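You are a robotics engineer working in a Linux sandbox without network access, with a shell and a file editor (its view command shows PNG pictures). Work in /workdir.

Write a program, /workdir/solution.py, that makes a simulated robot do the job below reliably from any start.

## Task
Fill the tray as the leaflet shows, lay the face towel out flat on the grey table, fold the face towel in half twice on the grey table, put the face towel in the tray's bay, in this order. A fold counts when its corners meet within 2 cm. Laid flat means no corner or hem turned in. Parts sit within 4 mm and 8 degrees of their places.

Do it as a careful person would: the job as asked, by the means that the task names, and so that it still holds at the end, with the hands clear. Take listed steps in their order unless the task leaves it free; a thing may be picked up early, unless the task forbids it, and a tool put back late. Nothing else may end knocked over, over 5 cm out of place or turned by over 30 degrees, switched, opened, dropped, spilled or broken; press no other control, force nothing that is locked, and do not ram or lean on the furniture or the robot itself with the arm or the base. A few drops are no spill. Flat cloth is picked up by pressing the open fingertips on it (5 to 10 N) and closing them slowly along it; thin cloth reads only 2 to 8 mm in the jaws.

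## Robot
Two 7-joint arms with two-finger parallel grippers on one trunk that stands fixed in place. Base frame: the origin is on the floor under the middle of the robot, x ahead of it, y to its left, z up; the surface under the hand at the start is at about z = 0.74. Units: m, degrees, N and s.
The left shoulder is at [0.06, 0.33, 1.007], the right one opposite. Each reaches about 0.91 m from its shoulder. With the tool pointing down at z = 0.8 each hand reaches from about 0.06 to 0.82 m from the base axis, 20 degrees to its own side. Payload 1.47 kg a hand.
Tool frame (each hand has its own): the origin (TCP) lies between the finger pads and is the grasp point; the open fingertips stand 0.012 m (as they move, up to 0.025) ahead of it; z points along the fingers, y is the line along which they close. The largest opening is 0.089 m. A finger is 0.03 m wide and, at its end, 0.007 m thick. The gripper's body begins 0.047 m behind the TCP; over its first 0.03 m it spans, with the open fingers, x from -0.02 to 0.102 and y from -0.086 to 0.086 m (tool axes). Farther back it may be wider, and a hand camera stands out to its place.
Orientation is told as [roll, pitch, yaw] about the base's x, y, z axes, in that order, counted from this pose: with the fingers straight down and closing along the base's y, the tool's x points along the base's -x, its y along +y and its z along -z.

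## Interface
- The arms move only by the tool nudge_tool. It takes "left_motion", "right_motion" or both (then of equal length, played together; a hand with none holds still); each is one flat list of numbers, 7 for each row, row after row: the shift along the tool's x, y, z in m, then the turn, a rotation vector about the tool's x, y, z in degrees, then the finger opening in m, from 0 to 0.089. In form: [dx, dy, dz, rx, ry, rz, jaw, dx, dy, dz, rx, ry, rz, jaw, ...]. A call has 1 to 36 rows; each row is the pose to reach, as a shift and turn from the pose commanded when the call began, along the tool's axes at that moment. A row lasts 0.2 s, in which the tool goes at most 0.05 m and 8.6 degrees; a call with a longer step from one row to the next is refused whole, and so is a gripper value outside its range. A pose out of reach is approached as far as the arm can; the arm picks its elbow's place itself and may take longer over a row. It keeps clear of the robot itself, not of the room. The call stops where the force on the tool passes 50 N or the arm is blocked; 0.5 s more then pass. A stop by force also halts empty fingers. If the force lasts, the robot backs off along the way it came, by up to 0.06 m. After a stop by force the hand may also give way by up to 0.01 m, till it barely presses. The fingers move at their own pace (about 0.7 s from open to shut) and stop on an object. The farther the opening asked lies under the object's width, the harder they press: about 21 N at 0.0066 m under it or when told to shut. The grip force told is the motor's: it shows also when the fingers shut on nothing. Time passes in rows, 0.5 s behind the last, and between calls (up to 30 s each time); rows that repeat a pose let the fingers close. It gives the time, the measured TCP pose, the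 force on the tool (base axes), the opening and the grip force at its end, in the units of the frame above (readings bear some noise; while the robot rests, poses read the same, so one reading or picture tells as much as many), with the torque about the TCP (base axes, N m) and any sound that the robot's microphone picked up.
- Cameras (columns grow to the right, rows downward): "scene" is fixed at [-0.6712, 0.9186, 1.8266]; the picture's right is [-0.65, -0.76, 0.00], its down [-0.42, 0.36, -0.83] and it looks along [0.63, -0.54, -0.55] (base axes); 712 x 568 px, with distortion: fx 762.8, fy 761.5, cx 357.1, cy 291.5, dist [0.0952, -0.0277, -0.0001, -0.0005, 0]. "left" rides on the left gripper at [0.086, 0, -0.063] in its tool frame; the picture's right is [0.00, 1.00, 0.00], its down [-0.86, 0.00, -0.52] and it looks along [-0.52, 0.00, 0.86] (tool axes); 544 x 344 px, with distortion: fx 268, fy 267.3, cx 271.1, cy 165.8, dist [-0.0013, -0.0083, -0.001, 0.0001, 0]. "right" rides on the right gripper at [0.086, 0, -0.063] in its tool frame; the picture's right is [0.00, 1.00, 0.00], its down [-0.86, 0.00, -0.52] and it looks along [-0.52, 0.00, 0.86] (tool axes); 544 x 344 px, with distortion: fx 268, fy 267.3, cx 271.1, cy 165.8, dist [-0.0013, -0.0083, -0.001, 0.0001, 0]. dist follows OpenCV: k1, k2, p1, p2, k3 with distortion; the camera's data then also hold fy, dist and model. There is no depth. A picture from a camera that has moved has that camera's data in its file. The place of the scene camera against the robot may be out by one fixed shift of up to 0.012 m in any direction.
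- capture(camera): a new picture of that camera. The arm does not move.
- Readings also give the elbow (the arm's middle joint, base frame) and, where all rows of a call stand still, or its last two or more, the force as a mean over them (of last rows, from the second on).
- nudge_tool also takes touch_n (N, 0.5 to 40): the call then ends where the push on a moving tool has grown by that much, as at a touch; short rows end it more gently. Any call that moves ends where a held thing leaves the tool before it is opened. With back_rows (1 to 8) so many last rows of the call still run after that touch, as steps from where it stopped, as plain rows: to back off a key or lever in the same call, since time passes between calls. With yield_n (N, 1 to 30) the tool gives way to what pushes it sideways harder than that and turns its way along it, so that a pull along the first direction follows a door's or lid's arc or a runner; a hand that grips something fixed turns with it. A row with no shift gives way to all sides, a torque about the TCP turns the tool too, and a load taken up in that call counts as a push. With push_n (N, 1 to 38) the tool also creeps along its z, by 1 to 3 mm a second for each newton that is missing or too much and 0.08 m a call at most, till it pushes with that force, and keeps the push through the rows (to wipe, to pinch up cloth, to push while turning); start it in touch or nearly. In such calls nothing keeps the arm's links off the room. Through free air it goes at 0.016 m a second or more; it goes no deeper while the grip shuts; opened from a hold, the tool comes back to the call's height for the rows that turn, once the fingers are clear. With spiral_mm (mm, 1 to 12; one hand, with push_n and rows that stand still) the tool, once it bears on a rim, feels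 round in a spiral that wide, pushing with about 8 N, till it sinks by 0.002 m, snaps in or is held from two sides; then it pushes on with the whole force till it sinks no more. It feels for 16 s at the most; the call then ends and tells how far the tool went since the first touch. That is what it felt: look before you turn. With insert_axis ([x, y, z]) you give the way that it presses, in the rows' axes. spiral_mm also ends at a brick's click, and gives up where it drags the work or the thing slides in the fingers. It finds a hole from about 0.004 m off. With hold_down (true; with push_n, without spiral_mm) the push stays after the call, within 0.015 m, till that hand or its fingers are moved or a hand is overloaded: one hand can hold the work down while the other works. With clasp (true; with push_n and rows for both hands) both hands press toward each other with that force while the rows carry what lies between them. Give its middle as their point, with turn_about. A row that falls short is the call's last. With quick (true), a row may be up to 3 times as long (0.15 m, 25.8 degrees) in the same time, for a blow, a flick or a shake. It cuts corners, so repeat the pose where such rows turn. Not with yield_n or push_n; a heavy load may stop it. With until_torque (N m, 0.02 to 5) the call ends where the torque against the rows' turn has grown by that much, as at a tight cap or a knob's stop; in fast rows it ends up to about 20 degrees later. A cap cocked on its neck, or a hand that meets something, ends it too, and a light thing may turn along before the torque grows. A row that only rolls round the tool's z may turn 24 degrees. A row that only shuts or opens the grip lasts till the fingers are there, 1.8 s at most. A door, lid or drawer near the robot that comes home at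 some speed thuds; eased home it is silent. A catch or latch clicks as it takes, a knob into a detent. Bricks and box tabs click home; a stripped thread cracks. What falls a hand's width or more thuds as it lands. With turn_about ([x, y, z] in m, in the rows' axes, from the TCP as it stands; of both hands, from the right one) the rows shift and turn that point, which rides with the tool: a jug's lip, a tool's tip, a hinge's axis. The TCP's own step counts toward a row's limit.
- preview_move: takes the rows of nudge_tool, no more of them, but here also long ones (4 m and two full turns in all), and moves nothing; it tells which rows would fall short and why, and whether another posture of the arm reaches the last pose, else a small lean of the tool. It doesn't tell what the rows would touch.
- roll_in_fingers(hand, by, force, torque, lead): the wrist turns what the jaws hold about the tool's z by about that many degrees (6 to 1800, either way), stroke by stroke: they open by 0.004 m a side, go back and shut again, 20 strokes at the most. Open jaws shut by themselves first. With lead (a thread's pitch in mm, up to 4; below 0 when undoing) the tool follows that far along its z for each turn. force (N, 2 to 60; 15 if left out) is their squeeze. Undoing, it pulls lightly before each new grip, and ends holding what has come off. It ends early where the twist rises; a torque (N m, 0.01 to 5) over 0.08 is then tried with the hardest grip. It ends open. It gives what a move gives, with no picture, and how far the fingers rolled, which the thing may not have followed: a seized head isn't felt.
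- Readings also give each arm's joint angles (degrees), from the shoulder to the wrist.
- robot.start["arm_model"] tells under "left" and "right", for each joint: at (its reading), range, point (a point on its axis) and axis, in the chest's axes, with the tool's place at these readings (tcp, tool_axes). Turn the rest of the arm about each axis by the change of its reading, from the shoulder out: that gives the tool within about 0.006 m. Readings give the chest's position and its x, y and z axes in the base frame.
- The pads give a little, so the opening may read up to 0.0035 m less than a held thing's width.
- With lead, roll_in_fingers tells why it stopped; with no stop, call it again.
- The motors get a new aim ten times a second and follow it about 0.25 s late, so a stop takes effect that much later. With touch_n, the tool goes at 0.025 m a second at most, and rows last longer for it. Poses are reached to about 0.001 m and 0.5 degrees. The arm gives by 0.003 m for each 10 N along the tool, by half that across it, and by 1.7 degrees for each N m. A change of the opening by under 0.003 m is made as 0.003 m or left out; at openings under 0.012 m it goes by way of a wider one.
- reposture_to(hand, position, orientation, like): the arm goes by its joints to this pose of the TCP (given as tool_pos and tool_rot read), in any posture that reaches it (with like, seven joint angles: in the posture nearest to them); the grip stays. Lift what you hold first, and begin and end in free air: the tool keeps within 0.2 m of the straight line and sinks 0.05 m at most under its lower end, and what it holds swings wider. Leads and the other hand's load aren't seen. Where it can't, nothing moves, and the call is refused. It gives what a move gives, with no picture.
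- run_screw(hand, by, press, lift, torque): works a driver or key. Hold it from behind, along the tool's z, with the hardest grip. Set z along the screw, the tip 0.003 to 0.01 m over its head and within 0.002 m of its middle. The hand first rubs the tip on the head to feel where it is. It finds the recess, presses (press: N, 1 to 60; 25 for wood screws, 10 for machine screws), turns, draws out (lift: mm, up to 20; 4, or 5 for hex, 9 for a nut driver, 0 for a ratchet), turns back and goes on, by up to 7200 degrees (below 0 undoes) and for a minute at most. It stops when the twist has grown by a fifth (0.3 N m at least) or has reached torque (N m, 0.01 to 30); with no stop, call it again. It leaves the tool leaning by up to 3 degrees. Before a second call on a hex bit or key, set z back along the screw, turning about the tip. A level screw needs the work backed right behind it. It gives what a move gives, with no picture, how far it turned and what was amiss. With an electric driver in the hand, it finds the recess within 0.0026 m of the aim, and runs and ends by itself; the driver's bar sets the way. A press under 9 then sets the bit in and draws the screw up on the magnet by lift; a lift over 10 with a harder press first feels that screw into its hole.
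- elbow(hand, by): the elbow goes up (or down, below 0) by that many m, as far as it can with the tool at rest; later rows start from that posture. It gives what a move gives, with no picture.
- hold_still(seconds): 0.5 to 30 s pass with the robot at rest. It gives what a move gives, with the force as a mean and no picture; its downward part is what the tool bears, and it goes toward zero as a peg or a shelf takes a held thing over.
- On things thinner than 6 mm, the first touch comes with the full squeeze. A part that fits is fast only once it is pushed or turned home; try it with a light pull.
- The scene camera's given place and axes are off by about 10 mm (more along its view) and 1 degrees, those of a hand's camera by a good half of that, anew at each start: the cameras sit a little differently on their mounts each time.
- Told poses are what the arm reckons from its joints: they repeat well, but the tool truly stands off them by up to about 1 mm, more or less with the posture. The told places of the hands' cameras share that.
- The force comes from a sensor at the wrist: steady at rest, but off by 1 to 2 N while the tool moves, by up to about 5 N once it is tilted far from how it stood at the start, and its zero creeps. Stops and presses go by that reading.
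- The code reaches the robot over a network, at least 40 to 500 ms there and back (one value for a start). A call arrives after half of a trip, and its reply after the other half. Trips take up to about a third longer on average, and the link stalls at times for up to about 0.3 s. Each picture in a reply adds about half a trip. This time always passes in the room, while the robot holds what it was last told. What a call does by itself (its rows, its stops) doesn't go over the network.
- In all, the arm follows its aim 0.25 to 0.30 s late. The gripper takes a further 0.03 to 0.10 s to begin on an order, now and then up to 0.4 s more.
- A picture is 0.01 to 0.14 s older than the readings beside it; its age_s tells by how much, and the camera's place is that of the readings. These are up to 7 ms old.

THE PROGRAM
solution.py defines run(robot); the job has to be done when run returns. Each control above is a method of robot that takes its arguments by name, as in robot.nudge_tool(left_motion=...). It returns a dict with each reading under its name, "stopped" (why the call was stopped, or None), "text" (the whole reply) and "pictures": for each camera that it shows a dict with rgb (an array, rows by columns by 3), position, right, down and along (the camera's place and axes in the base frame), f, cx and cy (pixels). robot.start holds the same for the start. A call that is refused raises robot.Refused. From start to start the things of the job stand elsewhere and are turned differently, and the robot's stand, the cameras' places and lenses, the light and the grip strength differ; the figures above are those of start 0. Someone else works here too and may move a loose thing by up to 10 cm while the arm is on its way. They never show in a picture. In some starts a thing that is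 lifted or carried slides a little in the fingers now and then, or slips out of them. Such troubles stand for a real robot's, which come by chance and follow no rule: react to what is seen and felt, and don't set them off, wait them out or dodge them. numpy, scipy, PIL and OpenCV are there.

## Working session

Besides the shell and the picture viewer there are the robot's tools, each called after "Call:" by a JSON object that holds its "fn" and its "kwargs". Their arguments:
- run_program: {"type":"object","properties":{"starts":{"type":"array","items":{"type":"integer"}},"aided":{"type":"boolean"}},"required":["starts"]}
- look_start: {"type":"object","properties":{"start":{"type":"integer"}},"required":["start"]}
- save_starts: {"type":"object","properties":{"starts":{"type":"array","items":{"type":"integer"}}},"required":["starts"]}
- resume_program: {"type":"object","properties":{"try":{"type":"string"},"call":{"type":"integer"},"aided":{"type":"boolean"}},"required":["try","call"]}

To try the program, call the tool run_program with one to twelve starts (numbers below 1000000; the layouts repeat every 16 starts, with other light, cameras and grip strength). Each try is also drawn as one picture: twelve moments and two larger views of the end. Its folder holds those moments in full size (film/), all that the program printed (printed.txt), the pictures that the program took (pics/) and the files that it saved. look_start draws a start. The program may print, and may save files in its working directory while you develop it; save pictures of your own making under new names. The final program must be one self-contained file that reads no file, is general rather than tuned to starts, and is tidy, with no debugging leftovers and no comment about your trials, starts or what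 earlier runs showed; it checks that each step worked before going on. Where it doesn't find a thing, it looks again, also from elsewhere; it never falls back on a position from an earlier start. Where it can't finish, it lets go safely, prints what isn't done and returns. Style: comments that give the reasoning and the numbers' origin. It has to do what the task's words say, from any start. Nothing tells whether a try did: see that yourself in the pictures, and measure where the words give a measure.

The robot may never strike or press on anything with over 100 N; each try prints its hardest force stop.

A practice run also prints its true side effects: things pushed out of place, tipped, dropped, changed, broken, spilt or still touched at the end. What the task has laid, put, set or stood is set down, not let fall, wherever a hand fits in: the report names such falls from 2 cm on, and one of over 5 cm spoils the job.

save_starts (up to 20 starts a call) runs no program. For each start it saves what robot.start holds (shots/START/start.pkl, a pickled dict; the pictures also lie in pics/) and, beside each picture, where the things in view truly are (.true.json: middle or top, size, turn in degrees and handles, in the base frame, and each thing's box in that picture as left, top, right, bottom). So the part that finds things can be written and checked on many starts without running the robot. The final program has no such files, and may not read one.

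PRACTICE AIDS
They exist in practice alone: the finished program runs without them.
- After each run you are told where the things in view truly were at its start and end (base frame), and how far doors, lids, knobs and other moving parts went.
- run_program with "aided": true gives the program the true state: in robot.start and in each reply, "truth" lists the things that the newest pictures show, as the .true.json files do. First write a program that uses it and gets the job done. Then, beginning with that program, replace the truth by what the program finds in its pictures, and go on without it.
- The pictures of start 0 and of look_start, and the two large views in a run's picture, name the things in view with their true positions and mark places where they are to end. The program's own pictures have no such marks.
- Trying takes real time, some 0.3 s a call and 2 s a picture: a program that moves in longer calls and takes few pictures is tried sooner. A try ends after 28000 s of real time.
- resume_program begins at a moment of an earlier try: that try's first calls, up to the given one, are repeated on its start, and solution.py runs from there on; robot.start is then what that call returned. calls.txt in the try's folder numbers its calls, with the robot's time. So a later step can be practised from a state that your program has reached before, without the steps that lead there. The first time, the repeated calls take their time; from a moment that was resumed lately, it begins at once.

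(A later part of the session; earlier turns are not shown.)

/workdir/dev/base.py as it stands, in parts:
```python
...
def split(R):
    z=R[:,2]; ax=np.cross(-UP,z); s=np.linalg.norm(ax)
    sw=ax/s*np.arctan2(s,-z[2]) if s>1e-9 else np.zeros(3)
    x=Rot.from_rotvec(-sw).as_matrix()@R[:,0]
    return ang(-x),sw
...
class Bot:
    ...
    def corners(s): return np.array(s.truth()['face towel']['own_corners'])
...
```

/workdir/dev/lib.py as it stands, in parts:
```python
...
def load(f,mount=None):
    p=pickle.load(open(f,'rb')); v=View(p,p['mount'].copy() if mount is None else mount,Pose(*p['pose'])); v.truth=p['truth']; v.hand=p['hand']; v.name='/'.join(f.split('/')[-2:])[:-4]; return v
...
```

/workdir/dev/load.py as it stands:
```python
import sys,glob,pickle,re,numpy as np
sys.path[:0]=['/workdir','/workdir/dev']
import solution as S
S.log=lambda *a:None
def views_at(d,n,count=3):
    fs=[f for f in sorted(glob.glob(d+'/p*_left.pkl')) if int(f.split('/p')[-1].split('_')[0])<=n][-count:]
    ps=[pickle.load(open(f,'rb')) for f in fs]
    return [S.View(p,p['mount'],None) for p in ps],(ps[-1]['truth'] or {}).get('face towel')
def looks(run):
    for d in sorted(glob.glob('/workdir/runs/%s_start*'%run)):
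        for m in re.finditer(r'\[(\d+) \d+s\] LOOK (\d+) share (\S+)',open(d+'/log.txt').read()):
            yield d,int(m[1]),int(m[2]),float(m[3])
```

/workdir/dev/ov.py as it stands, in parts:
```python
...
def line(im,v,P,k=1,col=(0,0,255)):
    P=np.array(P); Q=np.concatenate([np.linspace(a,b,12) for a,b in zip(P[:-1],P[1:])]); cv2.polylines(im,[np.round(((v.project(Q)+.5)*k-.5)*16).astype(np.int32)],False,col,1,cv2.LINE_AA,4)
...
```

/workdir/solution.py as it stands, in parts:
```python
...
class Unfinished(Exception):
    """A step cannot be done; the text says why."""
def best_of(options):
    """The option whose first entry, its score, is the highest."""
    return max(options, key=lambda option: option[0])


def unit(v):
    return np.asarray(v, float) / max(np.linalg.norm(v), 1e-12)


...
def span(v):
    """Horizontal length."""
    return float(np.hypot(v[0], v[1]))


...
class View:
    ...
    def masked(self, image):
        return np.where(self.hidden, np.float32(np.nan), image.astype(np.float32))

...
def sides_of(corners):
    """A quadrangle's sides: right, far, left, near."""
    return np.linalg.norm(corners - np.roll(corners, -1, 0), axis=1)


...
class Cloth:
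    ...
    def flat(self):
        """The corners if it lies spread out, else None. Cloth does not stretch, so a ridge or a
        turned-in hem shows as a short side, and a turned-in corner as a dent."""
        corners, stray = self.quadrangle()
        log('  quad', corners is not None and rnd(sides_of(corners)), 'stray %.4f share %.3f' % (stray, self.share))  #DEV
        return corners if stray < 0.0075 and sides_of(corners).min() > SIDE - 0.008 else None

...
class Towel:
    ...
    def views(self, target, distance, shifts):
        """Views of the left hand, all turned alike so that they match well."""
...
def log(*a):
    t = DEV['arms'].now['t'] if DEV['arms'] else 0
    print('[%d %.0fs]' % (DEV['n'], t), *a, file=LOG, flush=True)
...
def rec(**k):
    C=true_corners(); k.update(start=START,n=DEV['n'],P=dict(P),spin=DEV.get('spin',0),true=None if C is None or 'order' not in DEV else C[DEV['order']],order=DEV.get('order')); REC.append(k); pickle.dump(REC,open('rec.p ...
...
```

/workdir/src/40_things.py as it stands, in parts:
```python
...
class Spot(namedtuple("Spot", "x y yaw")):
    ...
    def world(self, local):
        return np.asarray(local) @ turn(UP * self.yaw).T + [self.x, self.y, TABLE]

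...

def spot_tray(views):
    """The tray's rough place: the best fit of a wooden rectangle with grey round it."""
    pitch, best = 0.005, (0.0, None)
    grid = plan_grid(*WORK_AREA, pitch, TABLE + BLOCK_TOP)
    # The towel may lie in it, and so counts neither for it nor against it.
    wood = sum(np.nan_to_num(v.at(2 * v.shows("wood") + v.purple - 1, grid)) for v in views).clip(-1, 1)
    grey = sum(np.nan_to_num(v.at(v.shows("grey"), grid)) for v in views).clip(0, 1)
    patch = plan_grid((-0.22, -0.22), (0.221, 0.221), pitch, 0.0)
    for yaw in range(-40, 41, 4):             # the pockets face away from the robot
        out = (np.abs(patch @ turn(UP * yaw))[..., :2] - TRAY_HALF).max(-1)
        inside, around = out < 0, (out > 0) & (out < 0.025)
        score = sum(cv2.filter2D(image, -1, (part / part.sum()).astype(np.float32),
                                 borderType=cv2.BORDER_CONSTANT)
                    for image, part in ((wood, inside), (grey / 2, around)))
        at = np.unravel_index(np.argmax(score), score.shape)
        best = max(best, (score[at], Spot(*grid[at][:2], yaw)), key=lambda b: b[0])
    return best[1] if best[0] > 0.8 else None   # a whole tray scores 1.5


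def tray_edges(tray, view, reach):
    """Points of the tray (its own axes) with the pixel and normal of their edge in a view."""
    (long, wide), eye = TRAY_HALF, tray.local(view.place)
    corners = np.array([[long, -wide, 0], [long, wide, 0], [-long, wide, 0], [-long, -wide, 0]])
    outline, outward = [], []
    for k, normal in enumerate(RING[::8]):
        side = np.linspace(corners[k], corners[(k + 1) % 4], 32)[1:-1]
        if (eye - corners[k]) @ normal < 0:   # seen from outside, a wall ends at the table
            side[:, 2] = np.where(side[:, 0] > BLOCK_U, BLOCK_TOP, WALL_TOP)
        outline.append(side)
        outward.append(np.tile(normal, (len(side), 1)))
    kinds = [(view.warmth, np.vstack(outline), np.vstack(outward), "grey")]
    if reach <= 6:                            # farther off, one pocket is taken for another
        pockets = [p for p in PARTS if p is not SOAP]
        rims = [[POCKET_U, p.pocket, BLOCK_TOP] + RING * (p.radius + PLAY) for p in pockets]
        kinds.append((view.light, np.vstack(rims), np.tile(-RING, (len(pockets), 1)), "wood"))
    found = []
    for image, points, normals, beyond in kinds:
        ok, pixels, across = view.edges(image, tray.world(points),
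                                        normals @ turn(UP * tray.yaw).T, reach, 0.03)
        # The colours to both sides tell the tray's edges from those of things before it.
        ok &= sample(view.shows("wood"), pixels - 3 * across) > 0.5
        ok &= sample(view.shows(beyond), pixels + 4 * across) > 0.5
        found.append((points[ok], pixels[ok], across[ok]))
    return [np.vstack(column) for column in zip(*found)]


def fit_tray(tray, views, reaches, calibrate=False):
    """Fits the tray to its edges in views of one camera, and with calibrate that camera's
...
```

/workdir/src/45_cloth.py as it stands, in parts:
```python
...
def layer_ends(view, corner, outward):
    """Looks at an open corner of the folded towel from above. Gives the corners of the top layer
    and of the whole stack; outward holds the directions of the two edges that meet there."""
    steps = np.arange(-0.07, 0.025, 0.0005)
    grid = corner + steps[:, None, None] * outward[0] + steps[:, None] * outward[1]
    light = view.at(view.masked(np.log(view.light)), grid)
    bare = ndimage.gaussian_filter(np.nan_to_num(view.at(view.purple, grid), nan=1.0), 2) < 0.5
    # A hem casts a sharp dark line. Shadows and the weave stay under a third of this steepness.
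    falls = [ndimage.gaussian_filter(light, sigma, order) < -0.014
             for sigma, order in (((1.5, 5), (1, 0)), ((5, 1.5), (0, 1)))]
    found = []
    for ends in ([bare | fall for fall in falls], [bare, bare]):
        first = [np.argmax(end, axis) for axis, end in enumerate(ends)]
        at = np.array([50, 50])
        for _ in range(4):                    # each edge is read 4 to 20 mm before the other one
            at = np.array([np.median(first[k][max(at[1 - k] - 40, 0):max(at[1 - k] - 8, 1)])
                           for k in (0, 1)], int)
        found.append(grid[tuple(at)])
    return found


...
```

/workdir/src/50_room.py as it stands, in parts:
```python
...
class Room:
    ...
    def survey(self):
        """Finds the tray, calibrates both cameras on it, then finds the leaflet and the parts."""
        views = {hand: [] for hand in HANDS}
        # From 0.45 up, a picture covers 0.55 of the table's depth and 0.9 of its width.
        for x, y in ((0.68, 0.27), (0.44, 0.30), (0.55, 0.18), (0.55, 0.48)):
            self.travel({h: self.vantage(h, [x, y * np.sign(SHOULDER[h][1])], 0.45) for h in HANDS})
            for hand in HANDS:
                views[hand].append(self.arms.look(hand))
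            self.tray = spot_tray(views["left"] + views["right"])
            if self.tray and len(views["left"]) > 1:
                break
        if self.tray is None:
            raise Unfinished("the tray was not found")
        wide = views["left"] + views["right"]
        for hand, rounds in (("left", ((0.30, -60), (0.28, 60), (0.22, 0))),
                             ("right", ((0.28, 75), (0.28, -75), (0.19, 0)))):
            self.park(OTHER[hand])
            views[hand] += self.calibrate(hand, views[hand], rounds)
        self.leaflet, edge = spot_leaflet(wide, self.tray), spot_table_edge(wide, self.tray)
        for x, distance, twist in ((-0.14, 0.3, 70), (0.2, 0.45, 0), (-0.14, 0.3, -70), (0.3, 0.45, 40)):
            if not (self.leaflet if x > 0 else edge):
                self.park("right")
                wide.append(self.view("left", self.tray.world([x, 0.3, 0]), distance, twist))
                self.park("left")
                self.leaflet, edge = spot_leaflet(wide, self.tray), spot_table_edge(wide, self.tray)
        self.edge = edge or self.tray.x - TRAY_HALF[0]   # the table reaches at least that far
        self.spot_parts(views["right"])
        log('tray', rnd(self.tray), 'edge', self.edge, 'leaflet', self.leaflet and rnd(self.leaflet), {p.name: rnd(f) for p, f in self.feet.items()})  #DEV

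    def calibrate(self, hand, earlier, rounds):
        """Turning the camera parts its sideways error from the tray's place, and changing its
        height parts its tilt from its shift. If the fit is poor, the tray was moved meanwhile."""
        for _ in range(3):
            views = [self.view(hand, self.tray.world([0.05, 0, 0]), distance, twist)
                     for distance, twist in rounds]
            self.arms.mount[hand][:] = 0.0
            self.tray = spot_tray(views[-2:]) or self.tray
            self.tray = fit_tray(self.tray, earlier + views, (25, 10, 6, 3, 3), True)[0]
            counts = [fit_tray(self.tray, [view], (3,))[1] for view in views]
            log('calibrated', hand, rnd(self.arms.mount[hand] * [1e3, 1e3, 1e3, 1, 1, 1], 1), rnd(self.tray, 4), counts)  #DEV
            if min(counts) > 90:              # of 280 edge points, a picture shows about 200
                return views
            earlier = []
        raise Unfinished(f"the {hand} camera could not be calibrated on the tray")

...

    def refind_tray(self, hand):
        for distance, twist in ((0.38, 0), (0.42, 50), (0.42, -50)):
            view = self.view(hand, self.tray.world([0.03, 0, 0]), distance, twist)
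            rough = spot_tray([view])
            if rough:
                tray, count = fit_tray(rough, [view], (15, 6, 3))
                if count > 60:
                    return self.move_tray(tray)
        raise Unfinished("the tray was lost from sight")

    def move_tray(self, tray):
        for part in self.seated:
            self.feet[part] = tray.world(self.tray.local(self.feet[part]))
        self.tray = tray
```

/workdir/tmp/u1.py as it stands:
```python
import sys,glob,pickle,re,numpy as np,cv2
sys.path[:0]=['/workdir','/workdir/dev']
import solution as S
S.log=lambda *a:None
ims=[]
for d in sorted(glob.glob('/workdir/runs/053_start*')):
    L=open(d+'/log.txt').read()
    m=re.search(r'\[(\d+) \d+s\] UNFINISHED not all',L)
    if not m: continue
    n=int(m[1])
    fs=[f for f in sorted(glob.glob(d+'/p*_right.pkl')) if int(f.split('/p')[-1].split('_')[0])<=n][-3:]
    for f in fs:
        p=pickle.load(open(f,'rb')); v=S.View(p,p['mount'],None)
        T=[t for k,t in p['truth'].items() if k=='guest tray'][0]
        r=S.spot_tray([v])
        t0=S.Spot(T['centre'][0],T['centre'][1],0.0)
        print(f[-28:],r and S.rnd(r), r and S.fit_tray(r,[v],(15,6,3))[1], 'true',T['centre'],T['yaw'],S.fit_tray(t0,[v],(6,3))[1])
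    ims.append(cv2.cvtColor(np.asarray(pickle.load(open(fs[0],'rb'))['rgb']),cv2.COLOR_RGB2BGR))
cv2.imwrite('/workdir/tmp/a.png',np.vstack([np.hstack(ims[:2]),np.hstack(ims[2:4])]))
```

View /workdir/tmp/a.png

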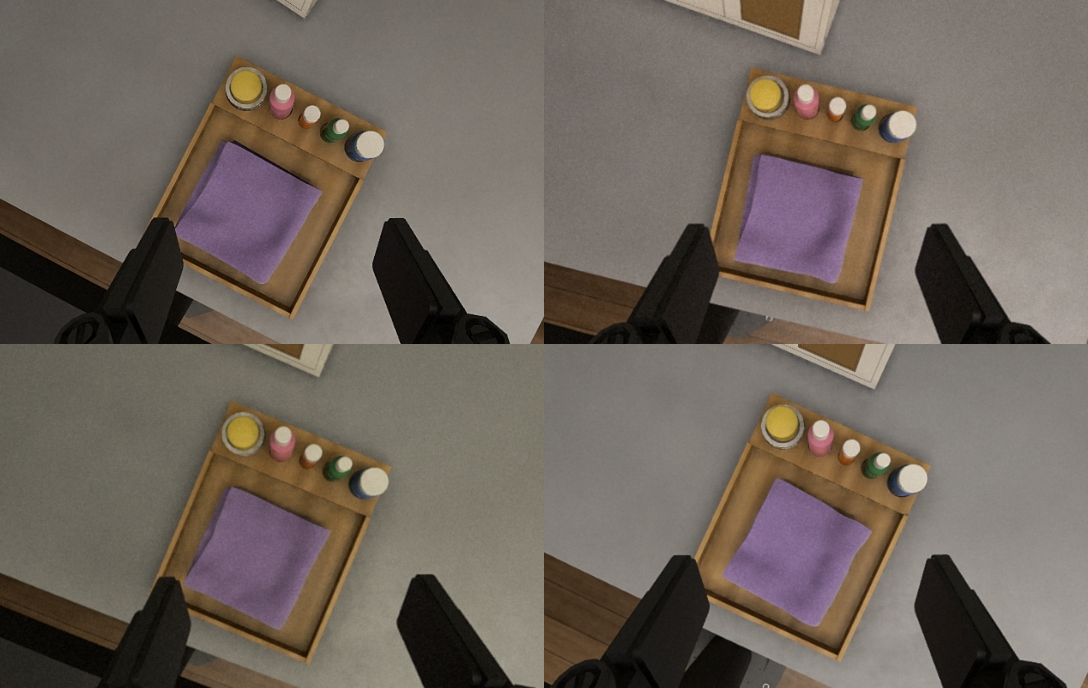

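```bash
cd /workdir; cat > tmp/u2.py <<'E'
import sys,glob,pickle,re,numpy as np,cv2
sys.path[:0]=['/workdir','/workdir/dev']
import solution as S
from load import views_at
data=[]
for d in sorted(glob.glob('/workdir/runs/05[2-9]_start*')):
    try: R=pickle.load(open(d+'/rec.pkl','rb'))
    except Exception: continue
    for r in R:
        if r['stage']!='corner' or r['true'] is None: continue
        v=views_at(d,r['n'],1)[0][0]
        c,out=r['corner'],r['out']; n,k=r['layers'],r['k']
        steps=np.arange(-0.07,0.025,0.0005)
        grid=c+steps[:,None,None]*out[0]+steps[:,None]*out[1]
        light=v.at(v.masked(np.log(v.light)),grid); purple=v.at(v.purple,grid)
        raw=v.at(v.masked(np.log(v.rgb.mean(2))),grid)
        ks=(2,3,0,1) if n==4 else (2,3) if k==2 else (1,0)
        T=r['true'][list(ks)]
        data.append(dict(d=d,n=r['n'],light=light,raw=raw,purple=purple,T=(T-c)@out.T,layers=n,floor=r['floor'],k=k,met=(np.array(r['met'])-c)@out.T))
pickle.dump(data,open('/workdir/tmp/corners.pkl','wb')); print(len(data))
E
python3 tmp/u2.py
cat > tmp/u3.py <<'E'
import pickle,numpy as np,cv2
from scipy import ndimage
D=pickle.load(open('/workdir/tmp/corners.pkl','rb'))
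steps=np.arange(-0.07,0.025,0.0005)
def ends(light,purple):
    bare = ndimage.gaussian_filter(np.nan_to_num(purple, nan=1.0), 2) < 0.5
    falls = [ndimage.gaussian_filter(light, sigma, order) < -0.014 for sigma, order in (((1.5, 5), (1, 0)), ((5, 1.5), (0, 1)))]
    found=[]
    for ends in ([bare | fall for fall in falls], [bare, bare]):
        first = [np.argmax(end, axis) for axis, end in enumerate(ends)]
        at = np.array([50, 50])
        for _ in range(4):
            at = np.array([np.median(first[k][max(at[1 - k] - 40, 0):max(at[1 - k] - 8, 1)]) for k in (0, 1)], int)
        found.append(steps[at])
    return found,falls,bare
ims=[]
for x in D:
    (top,stack),falls,bare=ends(x['light'],x['purple'])
    e=(top-x['T'][-1])*1e3
    if np.abs(e).max()>8:
        print(x['d'][-14:],x['n'],x['layers'],x['floor'],x['k'],e.round(0),(x['T']*1e3).round(0).tolist())
        l=np.nan_to_num(x['light'],nan=-3); im=np.clip((l-np.median(l[:100,:100])+.5)*330,0,255).astype(np.uint8); im=cv2.cvtColor(im,cv2.COLOR_GRAY2BGR)
        im2=im.copy(); im2[falls[0]]=(0,0,255); im2[falls[1]]=(0,255,0); im2[bare]//=2
        for t in x['T']: cv2.circle(im,tuple(int((a+.07)/.0005) for a in t[::-1]),2,(255,0,0),-1)
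        cv2.circle(im,tuple(int((a+.07)/.0005) for a in top[::-1]),5,(0,0,255),1)
        ims.append(np.vstack([im,im2]))
while len(ims)%7: ims.append(ims[0]*0)
cv2.imwrite('/workdir/tmp/a.png',np.vstack([np.hstack(ims[i:i+7]) for i in range(0,len(ims),7)]))
E
python3 tmp/u3.py
```

```text
171
s/052_start851 100 4 0 2 [-59.  -4.] [[-10.0, -8.0], [-24.0, -6.0], [-21.0, -2.0], [-3.0, -9.0]]
s/052_start886 148 4 0 2 [ -8. -16.] [[-0.0, -12.0], [-8.0, -6.0], [-4.0, -6.0], [-2.0, -21.0]]
s/052_start940 155 2 0 1 [-8.  0.] [[1.0, -0.0], [-4.0, -10.0]]
s/052_start974 175 4 0 2 [-52. -52.] [[-15.0, -19.0], [-24.0, -13.0], [-16.0, -7.0], [-6.0, -14.0]]
/053_start1025 269 4 0.0 2 [-28.  -1.] [[-6.0, -12.0], [-14.0, -7.0], [-14.0, -5.0], [-4.0, -13.0]]
/053_start1025 518 2 0.0 2 [-56. -17.] [[-2.0, -6.0], [-6.0, -2.0]]
/053_start1060 240 4 0.0 2 [-50.  -8.] [[-2.0, -6.0], [-5.0, -2.0], [-6.0, -4.0], [-5.0, -14.0]]
/053_start1060 457 2 0.0 2 [-55.  -5.] [[-2.0, -6.0], [-3.0, -3.0]]
/053_start1078 201 4 0.0 2 [ -6. -27.] [[0.0, -12.0], [-4.0, -7.0], [-0.0, -6.0], [-10.0, -22.0]]
/053_start1078 391 4 0.0 2 [ -8. -30.] [[3.0, -11.0], [-4.0, -5.0], [-20.0, -7.0], [-8.0, -23.0]]
/053_start1130 184 4 0.0 2 [ -1. -33.] [[-0.0, -16.0], [-4.0, -8.0], [-17.0, -5.0], [-13.0, -26.0]]
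/053_start1148 217 4 0.0 2 [-56.  -6.] [[-29.0, -18.0], [-6.0, -18.0], [-8.0, -6.0], [-3.0, -29.0]]
/053_start1182 158 2 0.0 2 [-52.  -3.] [[-3.0, 0.0], [2.0, -4.0]]
/053_start1199 462 4 0.0 2 [-52.  -5.] [[-4.0, -14.0], [-4.0, -12.0], [-10.0, -4.0], [-3.0, -16.0]]
```

View /workdir/tmp/a.png

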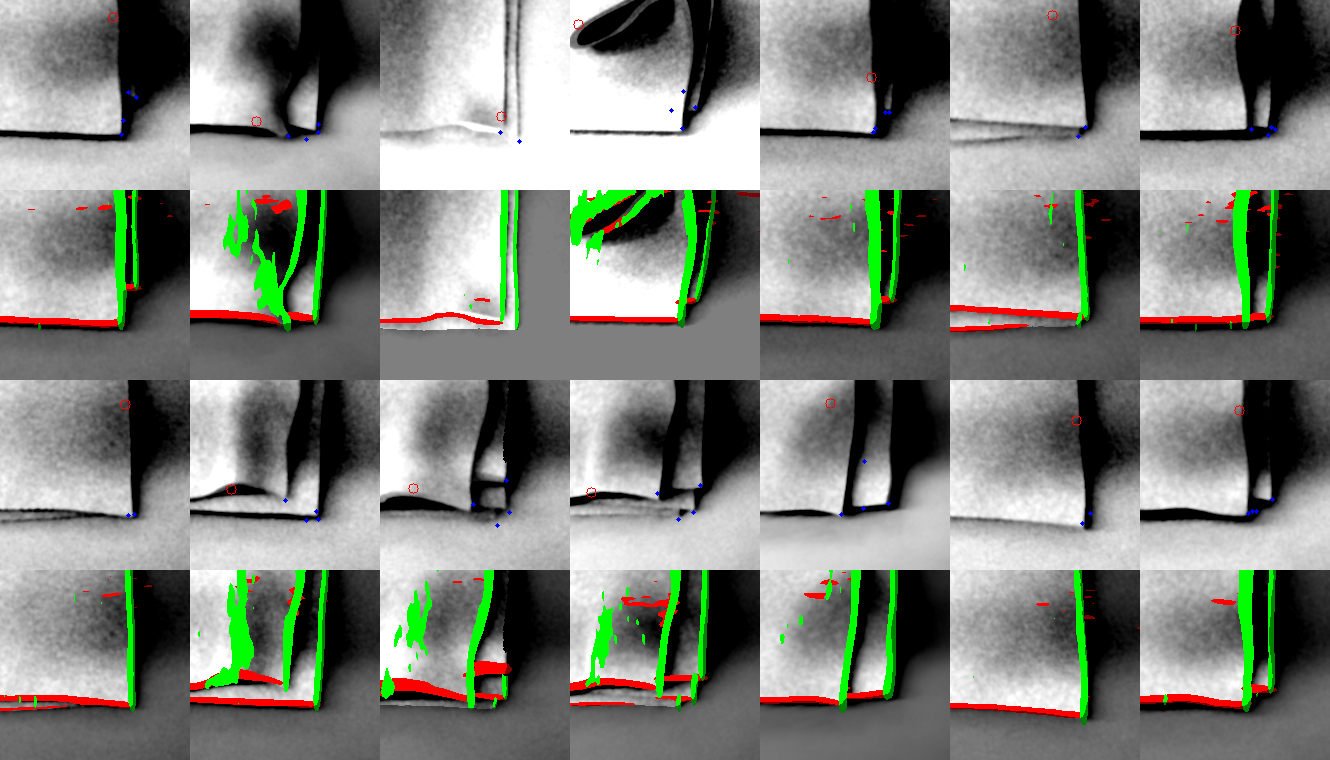

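```bash
cd /workdir; cat > tmp/u4.py <<'E'
import pickle,numpy as np,cv2,sys
from scipy import ndimage
D=pickle.load(open('/workdir/tmp/corners.pkl','rb'))
steps=np.arange(-0.07,0.025,0.0005)
def ends(light,purple,thr,soft,length):
    bare = ndimage.gaussian_filter(np.nan_to_num(purple, nan=1.0), 2) < 0.5
    light=np.nan_to_num(light,nan=-3)
    falls=[]
    for k,(sigma, order) in enumerate((((1.5, 5), (1, 0)), ((5, 1.5), (0, 1)))):
        f=ndimage.gaussian_filter(light, sigma, order)-soft*np.minimum(ndimage.gaussian_filter(light,6,order),0) < -thr
        lab=ndimage.label(f)[0]
        keep=[i+1 for i,b in enumerate(ndimage.find_objects(lab)) if b[1-k].stop-b[1-k].start>=length]
        falls.append(np.isin(lab,keep))
    found=[]
    for ends in ([bare | fall for fall in falls], [bare, bare]):
        first = [np.argmax(end, axis) for axis, end in enumerate(ends)]
        at = np.array([50, 50])
        for _ in range(4):
            at = np.array([np.median(first[k][max(at[1 - k] - 40, 0):max(at[1 - k] - 8, 1)]) for k in (0, 1)], int)
        found.append(steps[at])
    return found,falls,bare
for thr,soft,length in ((.014,0,0),(.014,0,40),(.014,0,60),(.012,.5,50),(.010,1,50),(.012,1,50),(.014,1,50),(.012,1,70),(.016,1,50)):
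    E=np.array([(ends(x['light'],x['purple'],thr,soft,length)[0][0]-x['T'][-1])*1e3 for x in D])
    print(thr,soft,length,'mean',E.mean(0).round(1),'med',np.median(E,0).round(1),'<-8:',(E.min(1)<-8).sum(),'>5:',(E.max(1)>5).sum(),np.sort(E.min(1))[:6].round(),np.sort(E.max(1))[-6:].round())
E
python3 tmp/u4.py
```

```text
0.014 0 0 mean [-4.2 -2.8] med [-1.2 -2.1] <-8: 15 >5: 0 [-59. -56. -56. -55. -52. -52.] [3. 3. 3. 3. 4. 5.]
0.014 0 40 mean [-1.7 -2.5] med [-1.2 -2. ] <-8: 5 >5: 1 [-52. -41. -27. -24. -16.  -8.] [3. 3. 3. 4. 5. 7.]
0.014 0 60 mean [-1.6 -2.2] med [-1.2 -1.9] <-8: 5 >5: 1 [-64. -33. -27. -24. -16.  -8.] [3. 3. 3. 4. 5. 7.]
0.012 0.5 50 mean [-1.2 -1.9] med [-0.9 -1.6] <-8: 4 >5: 1 [-54. -33. -26. -11.  -6.  -6.] [4. 4. 4. 4. 5. 7.]
0.01 1 50 mean [-1.2 -1. ] med [-0.8 -1.2] <-8: 1 >5: 0 [-64.  -8.  -6.  -6.  -5.  -5.] [4. 4. 4. 4. 4. 5.]
0.012 1 50 mean [-1.1 -1. ] med [-0.7 -1.2] <-8: 1 >5: 1 [-64.  -8.  -6.  -6.  -5.  -5.] [4. 4. 4. 4. 5. 7.]
0.014 1 50 mean [-1.  -0.9] med [-0.7 -1.1] <-8: 1 >5: 1 [-64.  -8.  -6.  -6.  -5.  -5.] [4. 4. 4. 4. 5. 7.]
0.012 1 70 mean [-1.1 -1. ] med [-0.7 -1.2] <-8: 1 >5: 1 [-64.  -8.  -6.  -6.  -5.  -5.] [4. 4. 4. 4. 5. 7.]
0.016 1 50 mean [-1.  -0.9] med [-0.7 -1.1] <-8: 1 >5: 1 [-64.  -7.  -6.  -6.  -5.  -5.] [4. 4. 4. 4. 5. 7.]
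```

```bash
cd /workdir; python3 - <<'E'
import re
s=open('src/45_cloth.py').read()
old=s[s.index("    # A hem casts a sharp dark line."):s.index("    found = []\n    for ends in")]
new='''    # A hem casts a sharp dark line, 25 mm long at least. Shadows and ripples are as steep in
    # a blurred picture, and the weave gives only short marks.
    falls = []
    for sigma, order in (((1.5, 5), (1, 0)), ((5, 1.5), (0, 1))):
        sharp, soft = (ndimage.gaussian_filter(light, s, order) for s in (sigma, 6))
        marks = ndimage.label(sharp - np.minimum(soft, 0) < -0.012)[0]
        lengths = [box[order[0]].stop - box[order[0]].start for box in ndimage.find_objects(marks)]
        falls.append((np.array([0] + lengths) >= 50)[marks])
'''
s=s.replace(old,new); open('src/45_cloth.py','w').write(s)
s=open('src/50_room.py').read()
old=s[s.index("    def refind_tray"):s.index("    def move_tray")]
new='''    def refind_tray(self, hand):
        """Fits the tray afresh in a wide view: from where it stood, and from where it seems to."""
        for distance, twist in ((0.38, 0), (0.42, 50), (0.42, -50)):
            view = self.view(hand, self.tray.world([0.03, 0, 0]), distance, twist)
            count, tray = best_of(fit_tray(rough, [view], (15, 6, 3))[::-1]
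                                  for rough in (self.tray, spot_tray([view], 0.5) or self.tray))
            if count > 66:                    # two of the four sides give 60 at most
                return self.move_tray(tray)
        raise Unfinished("the tray was lost from sight")

'''
s=s.replace(old,new).replace("self.tray = spot_tray(views[\"left\"] + views[\"right\"])","self.tray = spot_tray(views[\"left\"] + views[\"right\"], 0.8)").replace("spot_tray(views[-2:]) or","spot_tray(views[-2:], 0.8) or")
open('src/50_room.py','w').write(s)
s=open('src/40_things.py').read()
s=s.replace('''def spot_tray(views):
    """The tray's rough place: the best fit of a wooden rectangle with grey round it."""''','''def spot_tray(views, least):
    """The tray's rough place: the best fit of a wooden rectangle with grey round it, if that
    scores enough. An empty tray scores 1.5, a full one half as much."""''').replace("return best[1] if best[0] > 0.8 else None   # a whole tray scores 1.5","return best[1] if best[0] > least else None")
open('src/40_things.py','w').write(s)
E
sh dev/build.sh full; sed -i 's/S.spot_tray(\[v\])/S.spot_tray([v],0.5)/' tmp/u1.py; python3 tmp/u1.py | head -12
cat > tmp/u5.py <<'E'
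import sys,glob,pickle,re,numpy as np,cv2
sys.path[:0]=['/workdir','/workdir/dev']
import solution as S
from load import views_at
out_=[]
for d in sorted(glob.glob('/workdir/runs/%s_start*'%sys.argv[1])):
    try: R=pickle.load(open(d+'/rec.pkl','rb'))
    except Exception: continue
    for r in R:
        if r['stage']==0: met={1:[],2:[]}
        if r['stage']!='corner' or r['true'] is None: continue
        v=views_at(d,r['n'],1)[0][0]
        c,out=r['corner'],r['out']; n,k=r['layers'],r['k']
        if r['floor']: met[2]=[]
        met[k]+=S.layer_ends(v,c,out)
        ks=(2,3,0,1) if n==4 else (2,3) if k==2 else (1,0)
        T=r['true'][list(ks)]
        out_.append(('F1' if n==2 else 'bay' if r['floor'] else 'F2',round(1e3*S.span(np.ptp(met[k]@out.T,axis=0))),round(1e3*max(S.span(p-q) for p in T for q in T))))
for t in ('F1','F2','bay'): print(t,sorted([o[1:] for o in out_ if o[0]==t]))
E
python3 tmp/u5.py '05[23]'
```

```text
053_start1025/p437_right.pkl [0.445, -0.115, 0.0] 102 true [0.445, -0.117, 0.751] -90.0 102
053_start1025/p439_right.pkl [0.445, -0.115, 0.0] 105 true [0.445, -0.117, 0.751] -90.0 105
053_start1025/p441_right.pkl [0.445, -0.115, 0.0] 109 true [0.445, -0.117, 0.751] -90.0 109
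053_start1042/p256_right.pkl [0.5, -0.215, 0.0] 105 true [0.497, -0.217, 0.751] -90.0 105
053_start1042/p258_right.pkl [0.5, -0.215, 0.0] 112 true [0.497, -0.217, 0.751] -90.0 112
053_start1042/p260_right.pkl [0.5, -0.215, 0.0] 108 true [0.497, -0.217, 0.751] -90.0 108
053_start1060/p376_right.pkl [0.45, -0.165, -4.0] 103 true [0.447, -0.166, 0.751] -92.0 103
053_start1060/p378_right.pkl [0.45, -0.165, 0.0] 104 true [0.447, -0.166, 0.751] -92.0 104
053_start1060/p380_right.pkl [0.45, -0.165, 0.0] 115 true [0.447, -0.166, 0.751] -92.0 115
053_start1078/p543_right.pkl [0.595, -0.07, 0.0] 104 true [0.595, -0.066, 0.751] -90.0 105
053_start1078/p545_right.pkl [0.595, -0.065, 0.0] 115 true [0.595, -0.066, 0.751] -90.0 115
053_start1078/p547_right.pkl [0.595, -0.065, 0.0] 107 true [0.595, -0.066, 0.751] -90.0 107
F1 [(2, 4), (2, 4), (3, 2), (3, 2), (3, 3), (3, 3), (3, 3), (3, 3), (3, 4), (3, 4), (3, 5), (3, 6), (3, 6), (3, 7), (3, 8), (3, 19), (4, 3), (4, 4), (4, 5), (4, 5), (4, 6), (4, 7), (4, 8), (5, 4), (5, 4), (5, 4), (5, 5), (5, 6), (5, 7), (5, 8), (6, 4), (6, 5), (6, 7), (6, 7), (6, 8), (6, 9), (6, 9), (6, 13), (7, 6), (7, 6), (7, 7), (7, 8), (7, 8), (7, 8), (7, 9), (7, 9), (8, 7), (8, 7), (8, 8), (8, 8), (8, 9), (8, 9), (9, 8), (9, 8), (9, 9), (9, 9), (9, 10), (9, 10), (9, 11), (9, 11), (10, 8), (10, 9), (10, 9), (10, 9), (10, 9), (10, 9), (10, 10), (10, 11), (10, 11), (10, 11), (11, 9), (11, 9), (11, 11), (11, 12), (11, 12), (12, 8), (12, 9), (12, 10), (12, 10), (12, 10), (12, 11), (12, 12), (12, 13), (12, 14), (13, 12), (13, 13), (14, 9), (14, 12), (14, 13), (14, 14), (14, 17), (14, 17), (16, 12), (16, 13), (17, 14), (20, 15), (21, 19), (22, 18)]
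F2 [(11, 10), (11, 13), (11, 13), (12, 10), (12, 11), (12, 13), (12, 14), (14, 10), (14, 10), (14, 13), (14, 14), (14, 14), (14, 14), (14, 14), (15, 12), (15, 13), (15, 14), (16, 11), (16, 12), (17, 11), (17, 13), (17, 13), (17, 16), (18, 13), (18, 16), (18, 19), (18, 20), (19, 16), (20, 13), (20, 16), (20, 16), (20, 16), (21, 15), (21, 16), (21, 17), (22, 23), (23, 16), (23, 22), (25, 19), (25, 29), (28, 21), (35, 28), (68, 19)]
bay [(2, 9), (2, 24), (2, 24), (3, 20), (5, 19), (5, 23), (6, 10), (9, 13), (9, 14), (10, 12), (10, 22), (11, 10), (11, 13), (11, 15), (12, 9), (12, 10), (12, 11), (12, 12), (12, 12), (12, 16), (13, 10), (13, 11), (13, 12), (14, 15), (14, 19), (15, 11), (15, 14), (16, 13), (16, 14), (19, 16)]
```

```bash
cd /workdir; cat > tmp/u6.py <<'E'
import sys,glob,pickle,re,numpy as np,cv2
sys.path[:0]=['/workdir','/workdir/dev']
import solution as S
A=[]
for d in sorted(glob.glob('/workdir/runs/%s_start*'%sys.argv[1])):
    try: R=pickle.load(open(d+'/rec.pkl','rb'))
    except Exception: continue
    for r in R:
        if r['stage']==0: flat=r['quad']; t0=r['true']
        if r['stage']=='corner' and r['true'] is not None and r['layers']==2:
            k=r['k']; T=r['true']; top=T[3 if k==2 else 0]
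            e=(T[k]-flat[k])@r['out'].T*1e3; o=(top-T[k])@r['out'].T*1e3; m=(T[k]-t0[k])@r['out'].T*1e3
            A.append(np.r_[k,e,o,m])
            if np.hypot(*o)>14: print(d[-14:],r['n'],k,'bottom-flat est',e.round(),'top-bottom',o.round(),'moved',m.round())
A=np.array(A)
for k in (1,2): print(k,A[A[:,0]==k].mean(0).round(1),A[A[:,0]==k].std(0).round(1))
E
python3 tmp/u6.py '05[23]'
```

```text
s/052_start834 191 2 bottom-flat est [ 5. -3.] top-bottom [-18.   6.] moved [ 9. -1.]
s/052_start851 83 1 bottom-flat est [-3. -5.] top-bottom [ -4. -18.] moved [-2. -2.]
s/052_start851 85 2 bottom-flat est [ 3. -1.] top-bottom [-15.   2.] moved [ 6. -1.]
/053_start1148 202 2 bottom-flat est [-9.  3.] top-bottom [18. -3.] moved [-2.  3.]
/053_start1182 156 1 bottom-flat est [-7. -3.] top-bottom [ -1. -17.] moved [-4.  1.]
/053_start1199 328 1 bottom-flat est [ 4. -9.] top-bottom [-16.   7.] moved [ 5. -7.]
1 [ 1.  -2.1 -5.5 -6.7 -3.9 -1.1 -2.3] [0.  3.3 6.1 3.  5.7 2.6 5.9]
2 [ 2.  -0.2 -2.8 -4.3  3.9  3.5 -1.4] [0.  5.3 2.8 6.  2.5 5.2 2.2]
```

```bash
cd /workdir; cat > tmp/u7.py <<'E'
import sys,glob,pickle,re,numpy as np,cv2
sys.path[:0]=['/workdir','/workdir/dev']
import solution as S
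A={1:[],2:[],3:[]}
for d in sorted(glob.glob('/workdir/runs/%s_start*'%sys.argv[1])):
    try: R=pickle.load(open(d+'/rec.pkl','rb'))
    except Exception: continue
    for r in R:
        if r['stage'] in (1,2,3) and r['true'] is not None and r['quad'] is not None and r['stray']<.015:
            q=r['quad']; s=S.sides_of(q)*1e3; T=r['true']; ahead=S.unit(q[1]+q[2]-q[0]-q[3]); left=np.cross(S.UP,ahead)
            if r['stage']==1:
                A[1]+=[(s[0],(T[0]-T[1])@ahead*1e3,0),(s[2],(T[3]-T[2])@ahead*1e3,1)]
            else:
                L=T[[2,3,0,1]]
                A[r['stage']].append((s[1],s[2],*((L-L[0])@left*1e3)[1:],*((L-L[0])@ahead*1e3)[1:]))
for side in (0,1): print(sorted((round(b),round(a)) for a,b,c in A[1] if c==side))
for k in (2,3):
    for a in sorted(A[k]): print(k,np.round(a).astype(int))
E
python3 tmp/u7.py '05[23]'
```

```text
[(-18, 156), (-17, 149), (-13, 152), (-11, 151), (-10, 149), (-10, 150), (-10, 151), (-10, 151), (-10, 152), (-9, 151), (-9, 151), (-8, 150), (-8, 152), (-8, 152), (-7, 150), (-6, 147), (-6, 150), (-6, 150), (-6, 150), (-6, 150), (-6, 151), (-6, 151), (-5, 149), (-5, 149), (-5, 150), (-4, 149), (-4, 150), (-3, 147), (-3, 147), (-3, 148), (-2, 147), (-2, 148), (-2, 150), (-1, 148), (-1, 149), (0, 148), (1, 149), (1, 149), (1, 150), (2, 146), (2, 149), (2, 149), (2, 151), (3, 147), (3, 150), (5, 149), (6, 147), (7, 146), (7, 146)]
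[(-17, 153), (-15, 155), (-12, 151), (-12, 151), (-11, 149), (-10, 151), (-9, 149), (-9, 149), (-9, 149), (-9, 150), (-8, 149), (-8, 149), (-8, 149), (-8, 150), (-8, 150), (-7, 148), (-6, 146), (-6, 148), (-6, 148), (-6, 149), (-6, 149), (-6, 150), (-6, 151), (-5, 150), (-4, 148), (-4, 148), (-4, 149), (-4, 149), (-4, 149), (-4, 151), (-3, 147), (-3, 149), (-2, 148), (-1, 147), (-1, 148), (0, 146), (0, 146), (0, 149), (0, 149), (0, 149), (0, 150), (1, 147), (2, 148), (3, 144), (3, 146), (3, 147), (3, 149), (5, 147), (18, 149)]
2 [152 153   4   7   2  -7 -10  -3]
2 [154 151   5   6 -11  -5  -1 -10]
2 [155 151   6   4 -13  -6 -22 -10]
2 [157 150   3   1  -9  -3  -4  -3]
2 [157 150   5   6  -9  -8  -4  -1]
2 [158 161   2   6  -1 -14 -11   7]
2 [158 159   5   5  -3 -10   1   3]
2 [158 162   7   3   2  -6  13   9]
2 [158 160   5   6  -3  -7  -4   3]
2 [158 155   4  14   8  -6  -2   4]
2 [159 154   5   7  -1  -8  -8   2]
2 [159 161   3  10   4  -9  -1   7]
2 [160 151   4   5  -6  -6  -4  -3]
2 [160 164   5   3 -10 -16  -4   8]
2 [160 165   1   4  -6  -4   6  10]
2 [160 167   3   5  -3  -1   4  13]
2 [160 153   7  11   1   1  -3  -2]
2 [161 156   2   8  -5   0  -2   3]
2 [161 160   4   4  -6  -5   6   4]
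2 [161 155   5  12  -1   3  -2   4]
2 [161 151   5  12  -1  -3 -10  -4]
2 [161 151   3   9   0   0  -1  -6]
2 [161 154   3   9   2  -2  -9   1]
2 [161 161   3  11   0  -8  -6   6]
2 [161 166   3   8  -1  -6   5  11]
2 [161 155   3   6  -2  -7   0   3]
2 [161 151   4   9  -1  -2  -4  -3]
2 [161 157   2   7  -5   3  -5   3]
2 [161 152   2  10  -2   0  -6   1]
2 [161 152   2  12   1  -3  -8  -2]
2 [162 152   5  10   1   0  -2  -1]
2 [162 149   5  10  -3  -5 -13  -6]
2 [163 152   5  12   2  -4  -6  -4]
2 [163 153   7  10   0   1  -1  -1]
2 [163 149   6  13   1  -2  -4  -7]
2 [163 157  10  10   4  -7   1 -10]
2 [163 153   5   7  -4   3   2   0]
2 [163 151   1  16   2   2   0  -1]
2 [163 146   5   8 -10  -7 -12  -5]
2 [164 155   8  11 -10  -4 -17 -12]
2 [164 163   7  12   5 -10  -2   9]
2 [164 152   4  13   1   0   0  -2]
2 [169 155  -1  12 -12  23  21  27]
3 [147 161   2   2   4  -6  -3   3]
3 [150 166   0   8   2  -3   8  10]
3 [154 160   2   4  -1  -6   0   3]
3 [156 169   2   3  -7 -10   4  10]
3 [156 165   2   6  -1  -1   4   9]
3 [156 165   4   8   0 -16 -13   7]
3 [156 156   2   5  -6   1  -1   0]
3 [157 164   2   7  -5  -6  -3   6]
3 [157 164   3   8   2  -7   4   6]
3 [157 167   0  11  -2  -7  -5  10]
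3 [157 159   1   5  -8  -1  -4   3]
3 [157 159   4  18  15  -9  -1   5]
3 [158 158   3   3  -6   3   5   3]
3 [158 159   1   3  -8  -4  -1   3]
3 [158 165   2  14   7  -9  -1  14]
3 [159 155   2   9  -3   0  -3   0]
3 [159 157  -1   7  -3   1   0   3]
3 [159 156   5   9  -1   0   0   0]
3 [159 151   2  10  -4  -6  -8   0]
3 [159 153   2  11   2   2  -6  -1]
3 [160 161   8  10   3  -6   4  -5]
3 [160 156   0   8  -3   0  -1   3]
3 [161 152   1  10  -2   0   0  -4]
3 [161 150   2  10  -1  -2  -1  -2]
3 [161 157   2  13   0  -3  -3   1]
3 [161 150   1  13   4  -4  -8  -6]
3 [161 154   4  13   4   4  -2   1]
3 [162 156   8  23  19  -6  -1   2]
3 [164 156   2  18   7   2   4   3]
3 [168 156   1  14  -2   1  -1   2]
```

```bash
cd /workdir; cut -c1-260 runs/053_start1008/log.txt | head -50; ls runs/053_start1008/*.pkl | tr '\n' ' '; python3 - <<'E'
import pickle,glob,cv2,numpy as np
fs=sorted(glob.glob('runs/053_start1008/p*_right.pkl'))
fs=[f for f in fs if 74<=int(f.split('/p')[-1][:3])<=87]
ims=[cv2.cvtColor(np.asarray(pickle.load(open(f,'rb'))['rgb']),cv2.COLOR_RGB2BGR) for f in fs]
while len(ims)%2: ims.append(ims[0]*0)
cv2.imwrite('tmp/a.png',np.vstack([np.hstack(ims[i:i+2]) for i in range(0,len(ims),2)]))
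print(fs)
E
```

```text
[13 26s] calibrated left [-2.4, -5.0, -3.5, 0.6, -0.2, 0.4] [0.3946, -0.1162, 0.0358] [275, 233, 207]
[20 48s] calibrated right [2.3, 0.5, -13.1, 0.0, -0.3, 0.5] [0.395, -0.1166, 0.2114] [264, 244, 181]
[24 60s] tray [0.395, -0.117, 0.211] edge 0.1999967944666139 leaflet [0.625, 0.165, 4.0] {'soap dish': [0.272, -0.368, 0.74], 'soap': [0.541, -0.295, 0.74], 'foot soak jar': [0.533, -0.43, 0.74], 'lip balm': [0.356, -0.342, 0.74], 'bath foam': [0.435, -0.279, 
[24 60s] plan soap dish 0.0134 8
[26 65s] seen soap dish [0.271, -0.369, 0.74] share 1.00 true-est [-0.2, 0.9, -0.2] tilt 0 yaw 170
[31 75s] track 74 [0.7, -2.28, 0.51]
[31 75s] in hand soap dish [0.503, -0.033, 0.796] share 0.00 true-est [-0.6, -1.8, -0.8] tilt 0 yaw -146
[33 78s] touch [-0.0, -0.4, 10.4]
[34 80s] touch [0.4, 0.3, 9.1]
[35 85s] STOP stopped in row 4 (right hand): it sank and bears again, or is held from two sides; the commanded pose is now the measured one
[35 85s] spiral [1.1, 0.0, 1.1]
[38 87s] placed soap dish [0.504, -0.035, 0.746] share 1.00 true-est [-0.5, -0.6, -0.2] tilt 0 vs seat [0.6, -0.8, 0.0]
[38 87s] plan soap 0.015 0
[39 90s] UNWIND right [118.9, -23.5, -110.0, 120.9, -27.7, 54.1, 20.3]
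[41 94s]   unwound right [2.1, -19.4, 1.8, 121.0, 0.7, 78.2, -0.7]
[43 97s] seen soap [0.542, -0.295, 0.74] share 1.00 true-est [-1.1, 0.2, 0.2] tilt 0 yaw -176
[48 105s] track 70 [0.07, 0.38, -0.47]
[48 105s] in hand soap [0.504, -0.035, 0.811] share 0.00 true-est [0.2, -1.3, 0.7] tilt 1 yaw -146
[50 109s] touch [0.6, 0.2, 0.9]
[53 111s] placed soap [0.504, -0.037, 0.76] share 0.91 true-est [0.4, -0.5, 0.8] tilt 0 vs seat [0.4, -0.9, 0.0]
[53 111s] plan foot soak jar 0.015 0
[55 115s] seen foot soak jar [0.532, -0.431, 0.74] share 0.97 true-est [-0.4, -0.1, 0.0] tilt 0 yaw 168
[60 123s] track 90 [-0.76, 0.09, -0.37]
[60 123s] in hand foot soak jar [0.504, -0.21, 0.796] share 0.00 true-est [0.4, -1.2, -0.1] tilt 1 yaw -165
[62 128s] touch [0.3, -0.2, 0.6]
[65 130s] placed foot soak jar [0.503, -0.212, 0.746] share 1.00 true-est [-0.4, 0.5, 0.0] tilt 0 vs seat [0.2, -0.9, 0.0]
[65 130s] plan lip balm 0.015 0
[67 132s] seen lip balm [0.355, -0.342, 0.74] share 1.00 true-est [0.2, 0.5, -0.1] tilt 0 yaw 177
[72 141s] track 98 [-0.05, 0.37, 0.04]
[72 141s] in hand lip balm [0.503, -0.128, 0.796] share 0.00 true-est [-0.3, -1.1, -0.9] tilt 1 yaw -156
[74 146s] touch [0.4, -0.6, 0.2]
[77 148s] placed lip balm [0.503, -0.129, 0.746] share 1.00 true-est [-0.4, 0.3, -0.1] tilt 0 vs seat [0.2, -1.1, 0.0]
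[79 151s] lying body oil 0.55 False 0
[81 154s] lying body oil 0.55 False 0
[83 159s] lying body oil 0.55 False 0
[85 164s] lying body oil 0.55 False 0
[87 168s] lying body oil 0.55 False 0
[87 168s] UNFINISHED the tray is not filled, and the towel is not folded or in its bay (the body oil was not found)
[90 176s] lying body oil 0.55 False 0
[92 179s] lying body oil 0.55 False 0
[94 184s] lying body oil 0.55 False 0
[96 189s] lying body oil 0.55 False 0
[98 193s] lying body oil 0.55 False 0
[98 193s] UNFINISHED the tray is not filled, and the towel is not folded or in its bay (the body oil was not found)
[101 201s] lying body oil 0.55 False 0
[103 204s] lying body oil 0.55 False 0
[105 210s] lying body oil 0.55 False 0
[107 215s] lying body oil 0.55 False 0
[109 219s] lying body oil 0.55 False 0
[109 219s] UNFINISHED the tray is not filled, and the towel is not folded or in its bay (the body oil was not found)
runs/053_start1008/p002_left.pkl runs/053_start1008/p003_right.pkl runs/053_start1008/p005_left.pkl runs/053_start1008/p006_right.pkl runs/053_start1008/p009_left.pkl runs/053_start1008/p011_left.pkl runs/053_start1008/p013_left.pkl runs/053_start1008/p016_right.pkl runs/053_start1008/p018_right.pkl runs/053_start1008/p020_right.pkl runs/053_start1008/p023_left.pkl runs/053_start1008/p026_right.pkl runs/053_start1008/p031_right.pkl runs/053_start1008/p038_right.pkl runs/053_start1008/p043_right.pkl runs/053_start1008/p048_right.pkl runs/053_start1008/p053_right.pkl runs/053_start1008/p055_right.pkl runs/053_start1008/p060_right.pkl runs/053_start1008/p065_right.pkl runs/053_start1008/p067_right.pkl runs/053_start1008/p072_right.pkl runs/053_start1008/p077_right.pkl runs/053_start1008/p079_right.pkl runs/053_start1008/p081_right.pkl runs/053_start1008/p083_right.pkl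 runs/053_start1008/p085_right.pkl runs/053_start1008/p087_right.pkl runs/053_start1008/p090_right.pkl runs/053_start1008/p092_right.pkl runs/053_start1008/p094_right.pkl runs/053_start1008/p096_right.pkl runs/053_start1008/p098_right.pkl runs/053_start1008/p101_right.pkl runs/053_start1008/p103_right.pkl runs/053_start1008/p105_right.pkl runs/053_start1008/p107_right.pkl runs/053_start1008/p109_right.pkl ['runs/053_start1008/p077_right.pkl', 'runs/053_start1008/p079_right.pkl', 'runs/053_start1008/p081_right.pkl', 'runs/053_start1008/p083_right.pkl', 'runs/053_start1008/p085_right.pkl', 'runs/053_start1008/p087_right.pkl']
```

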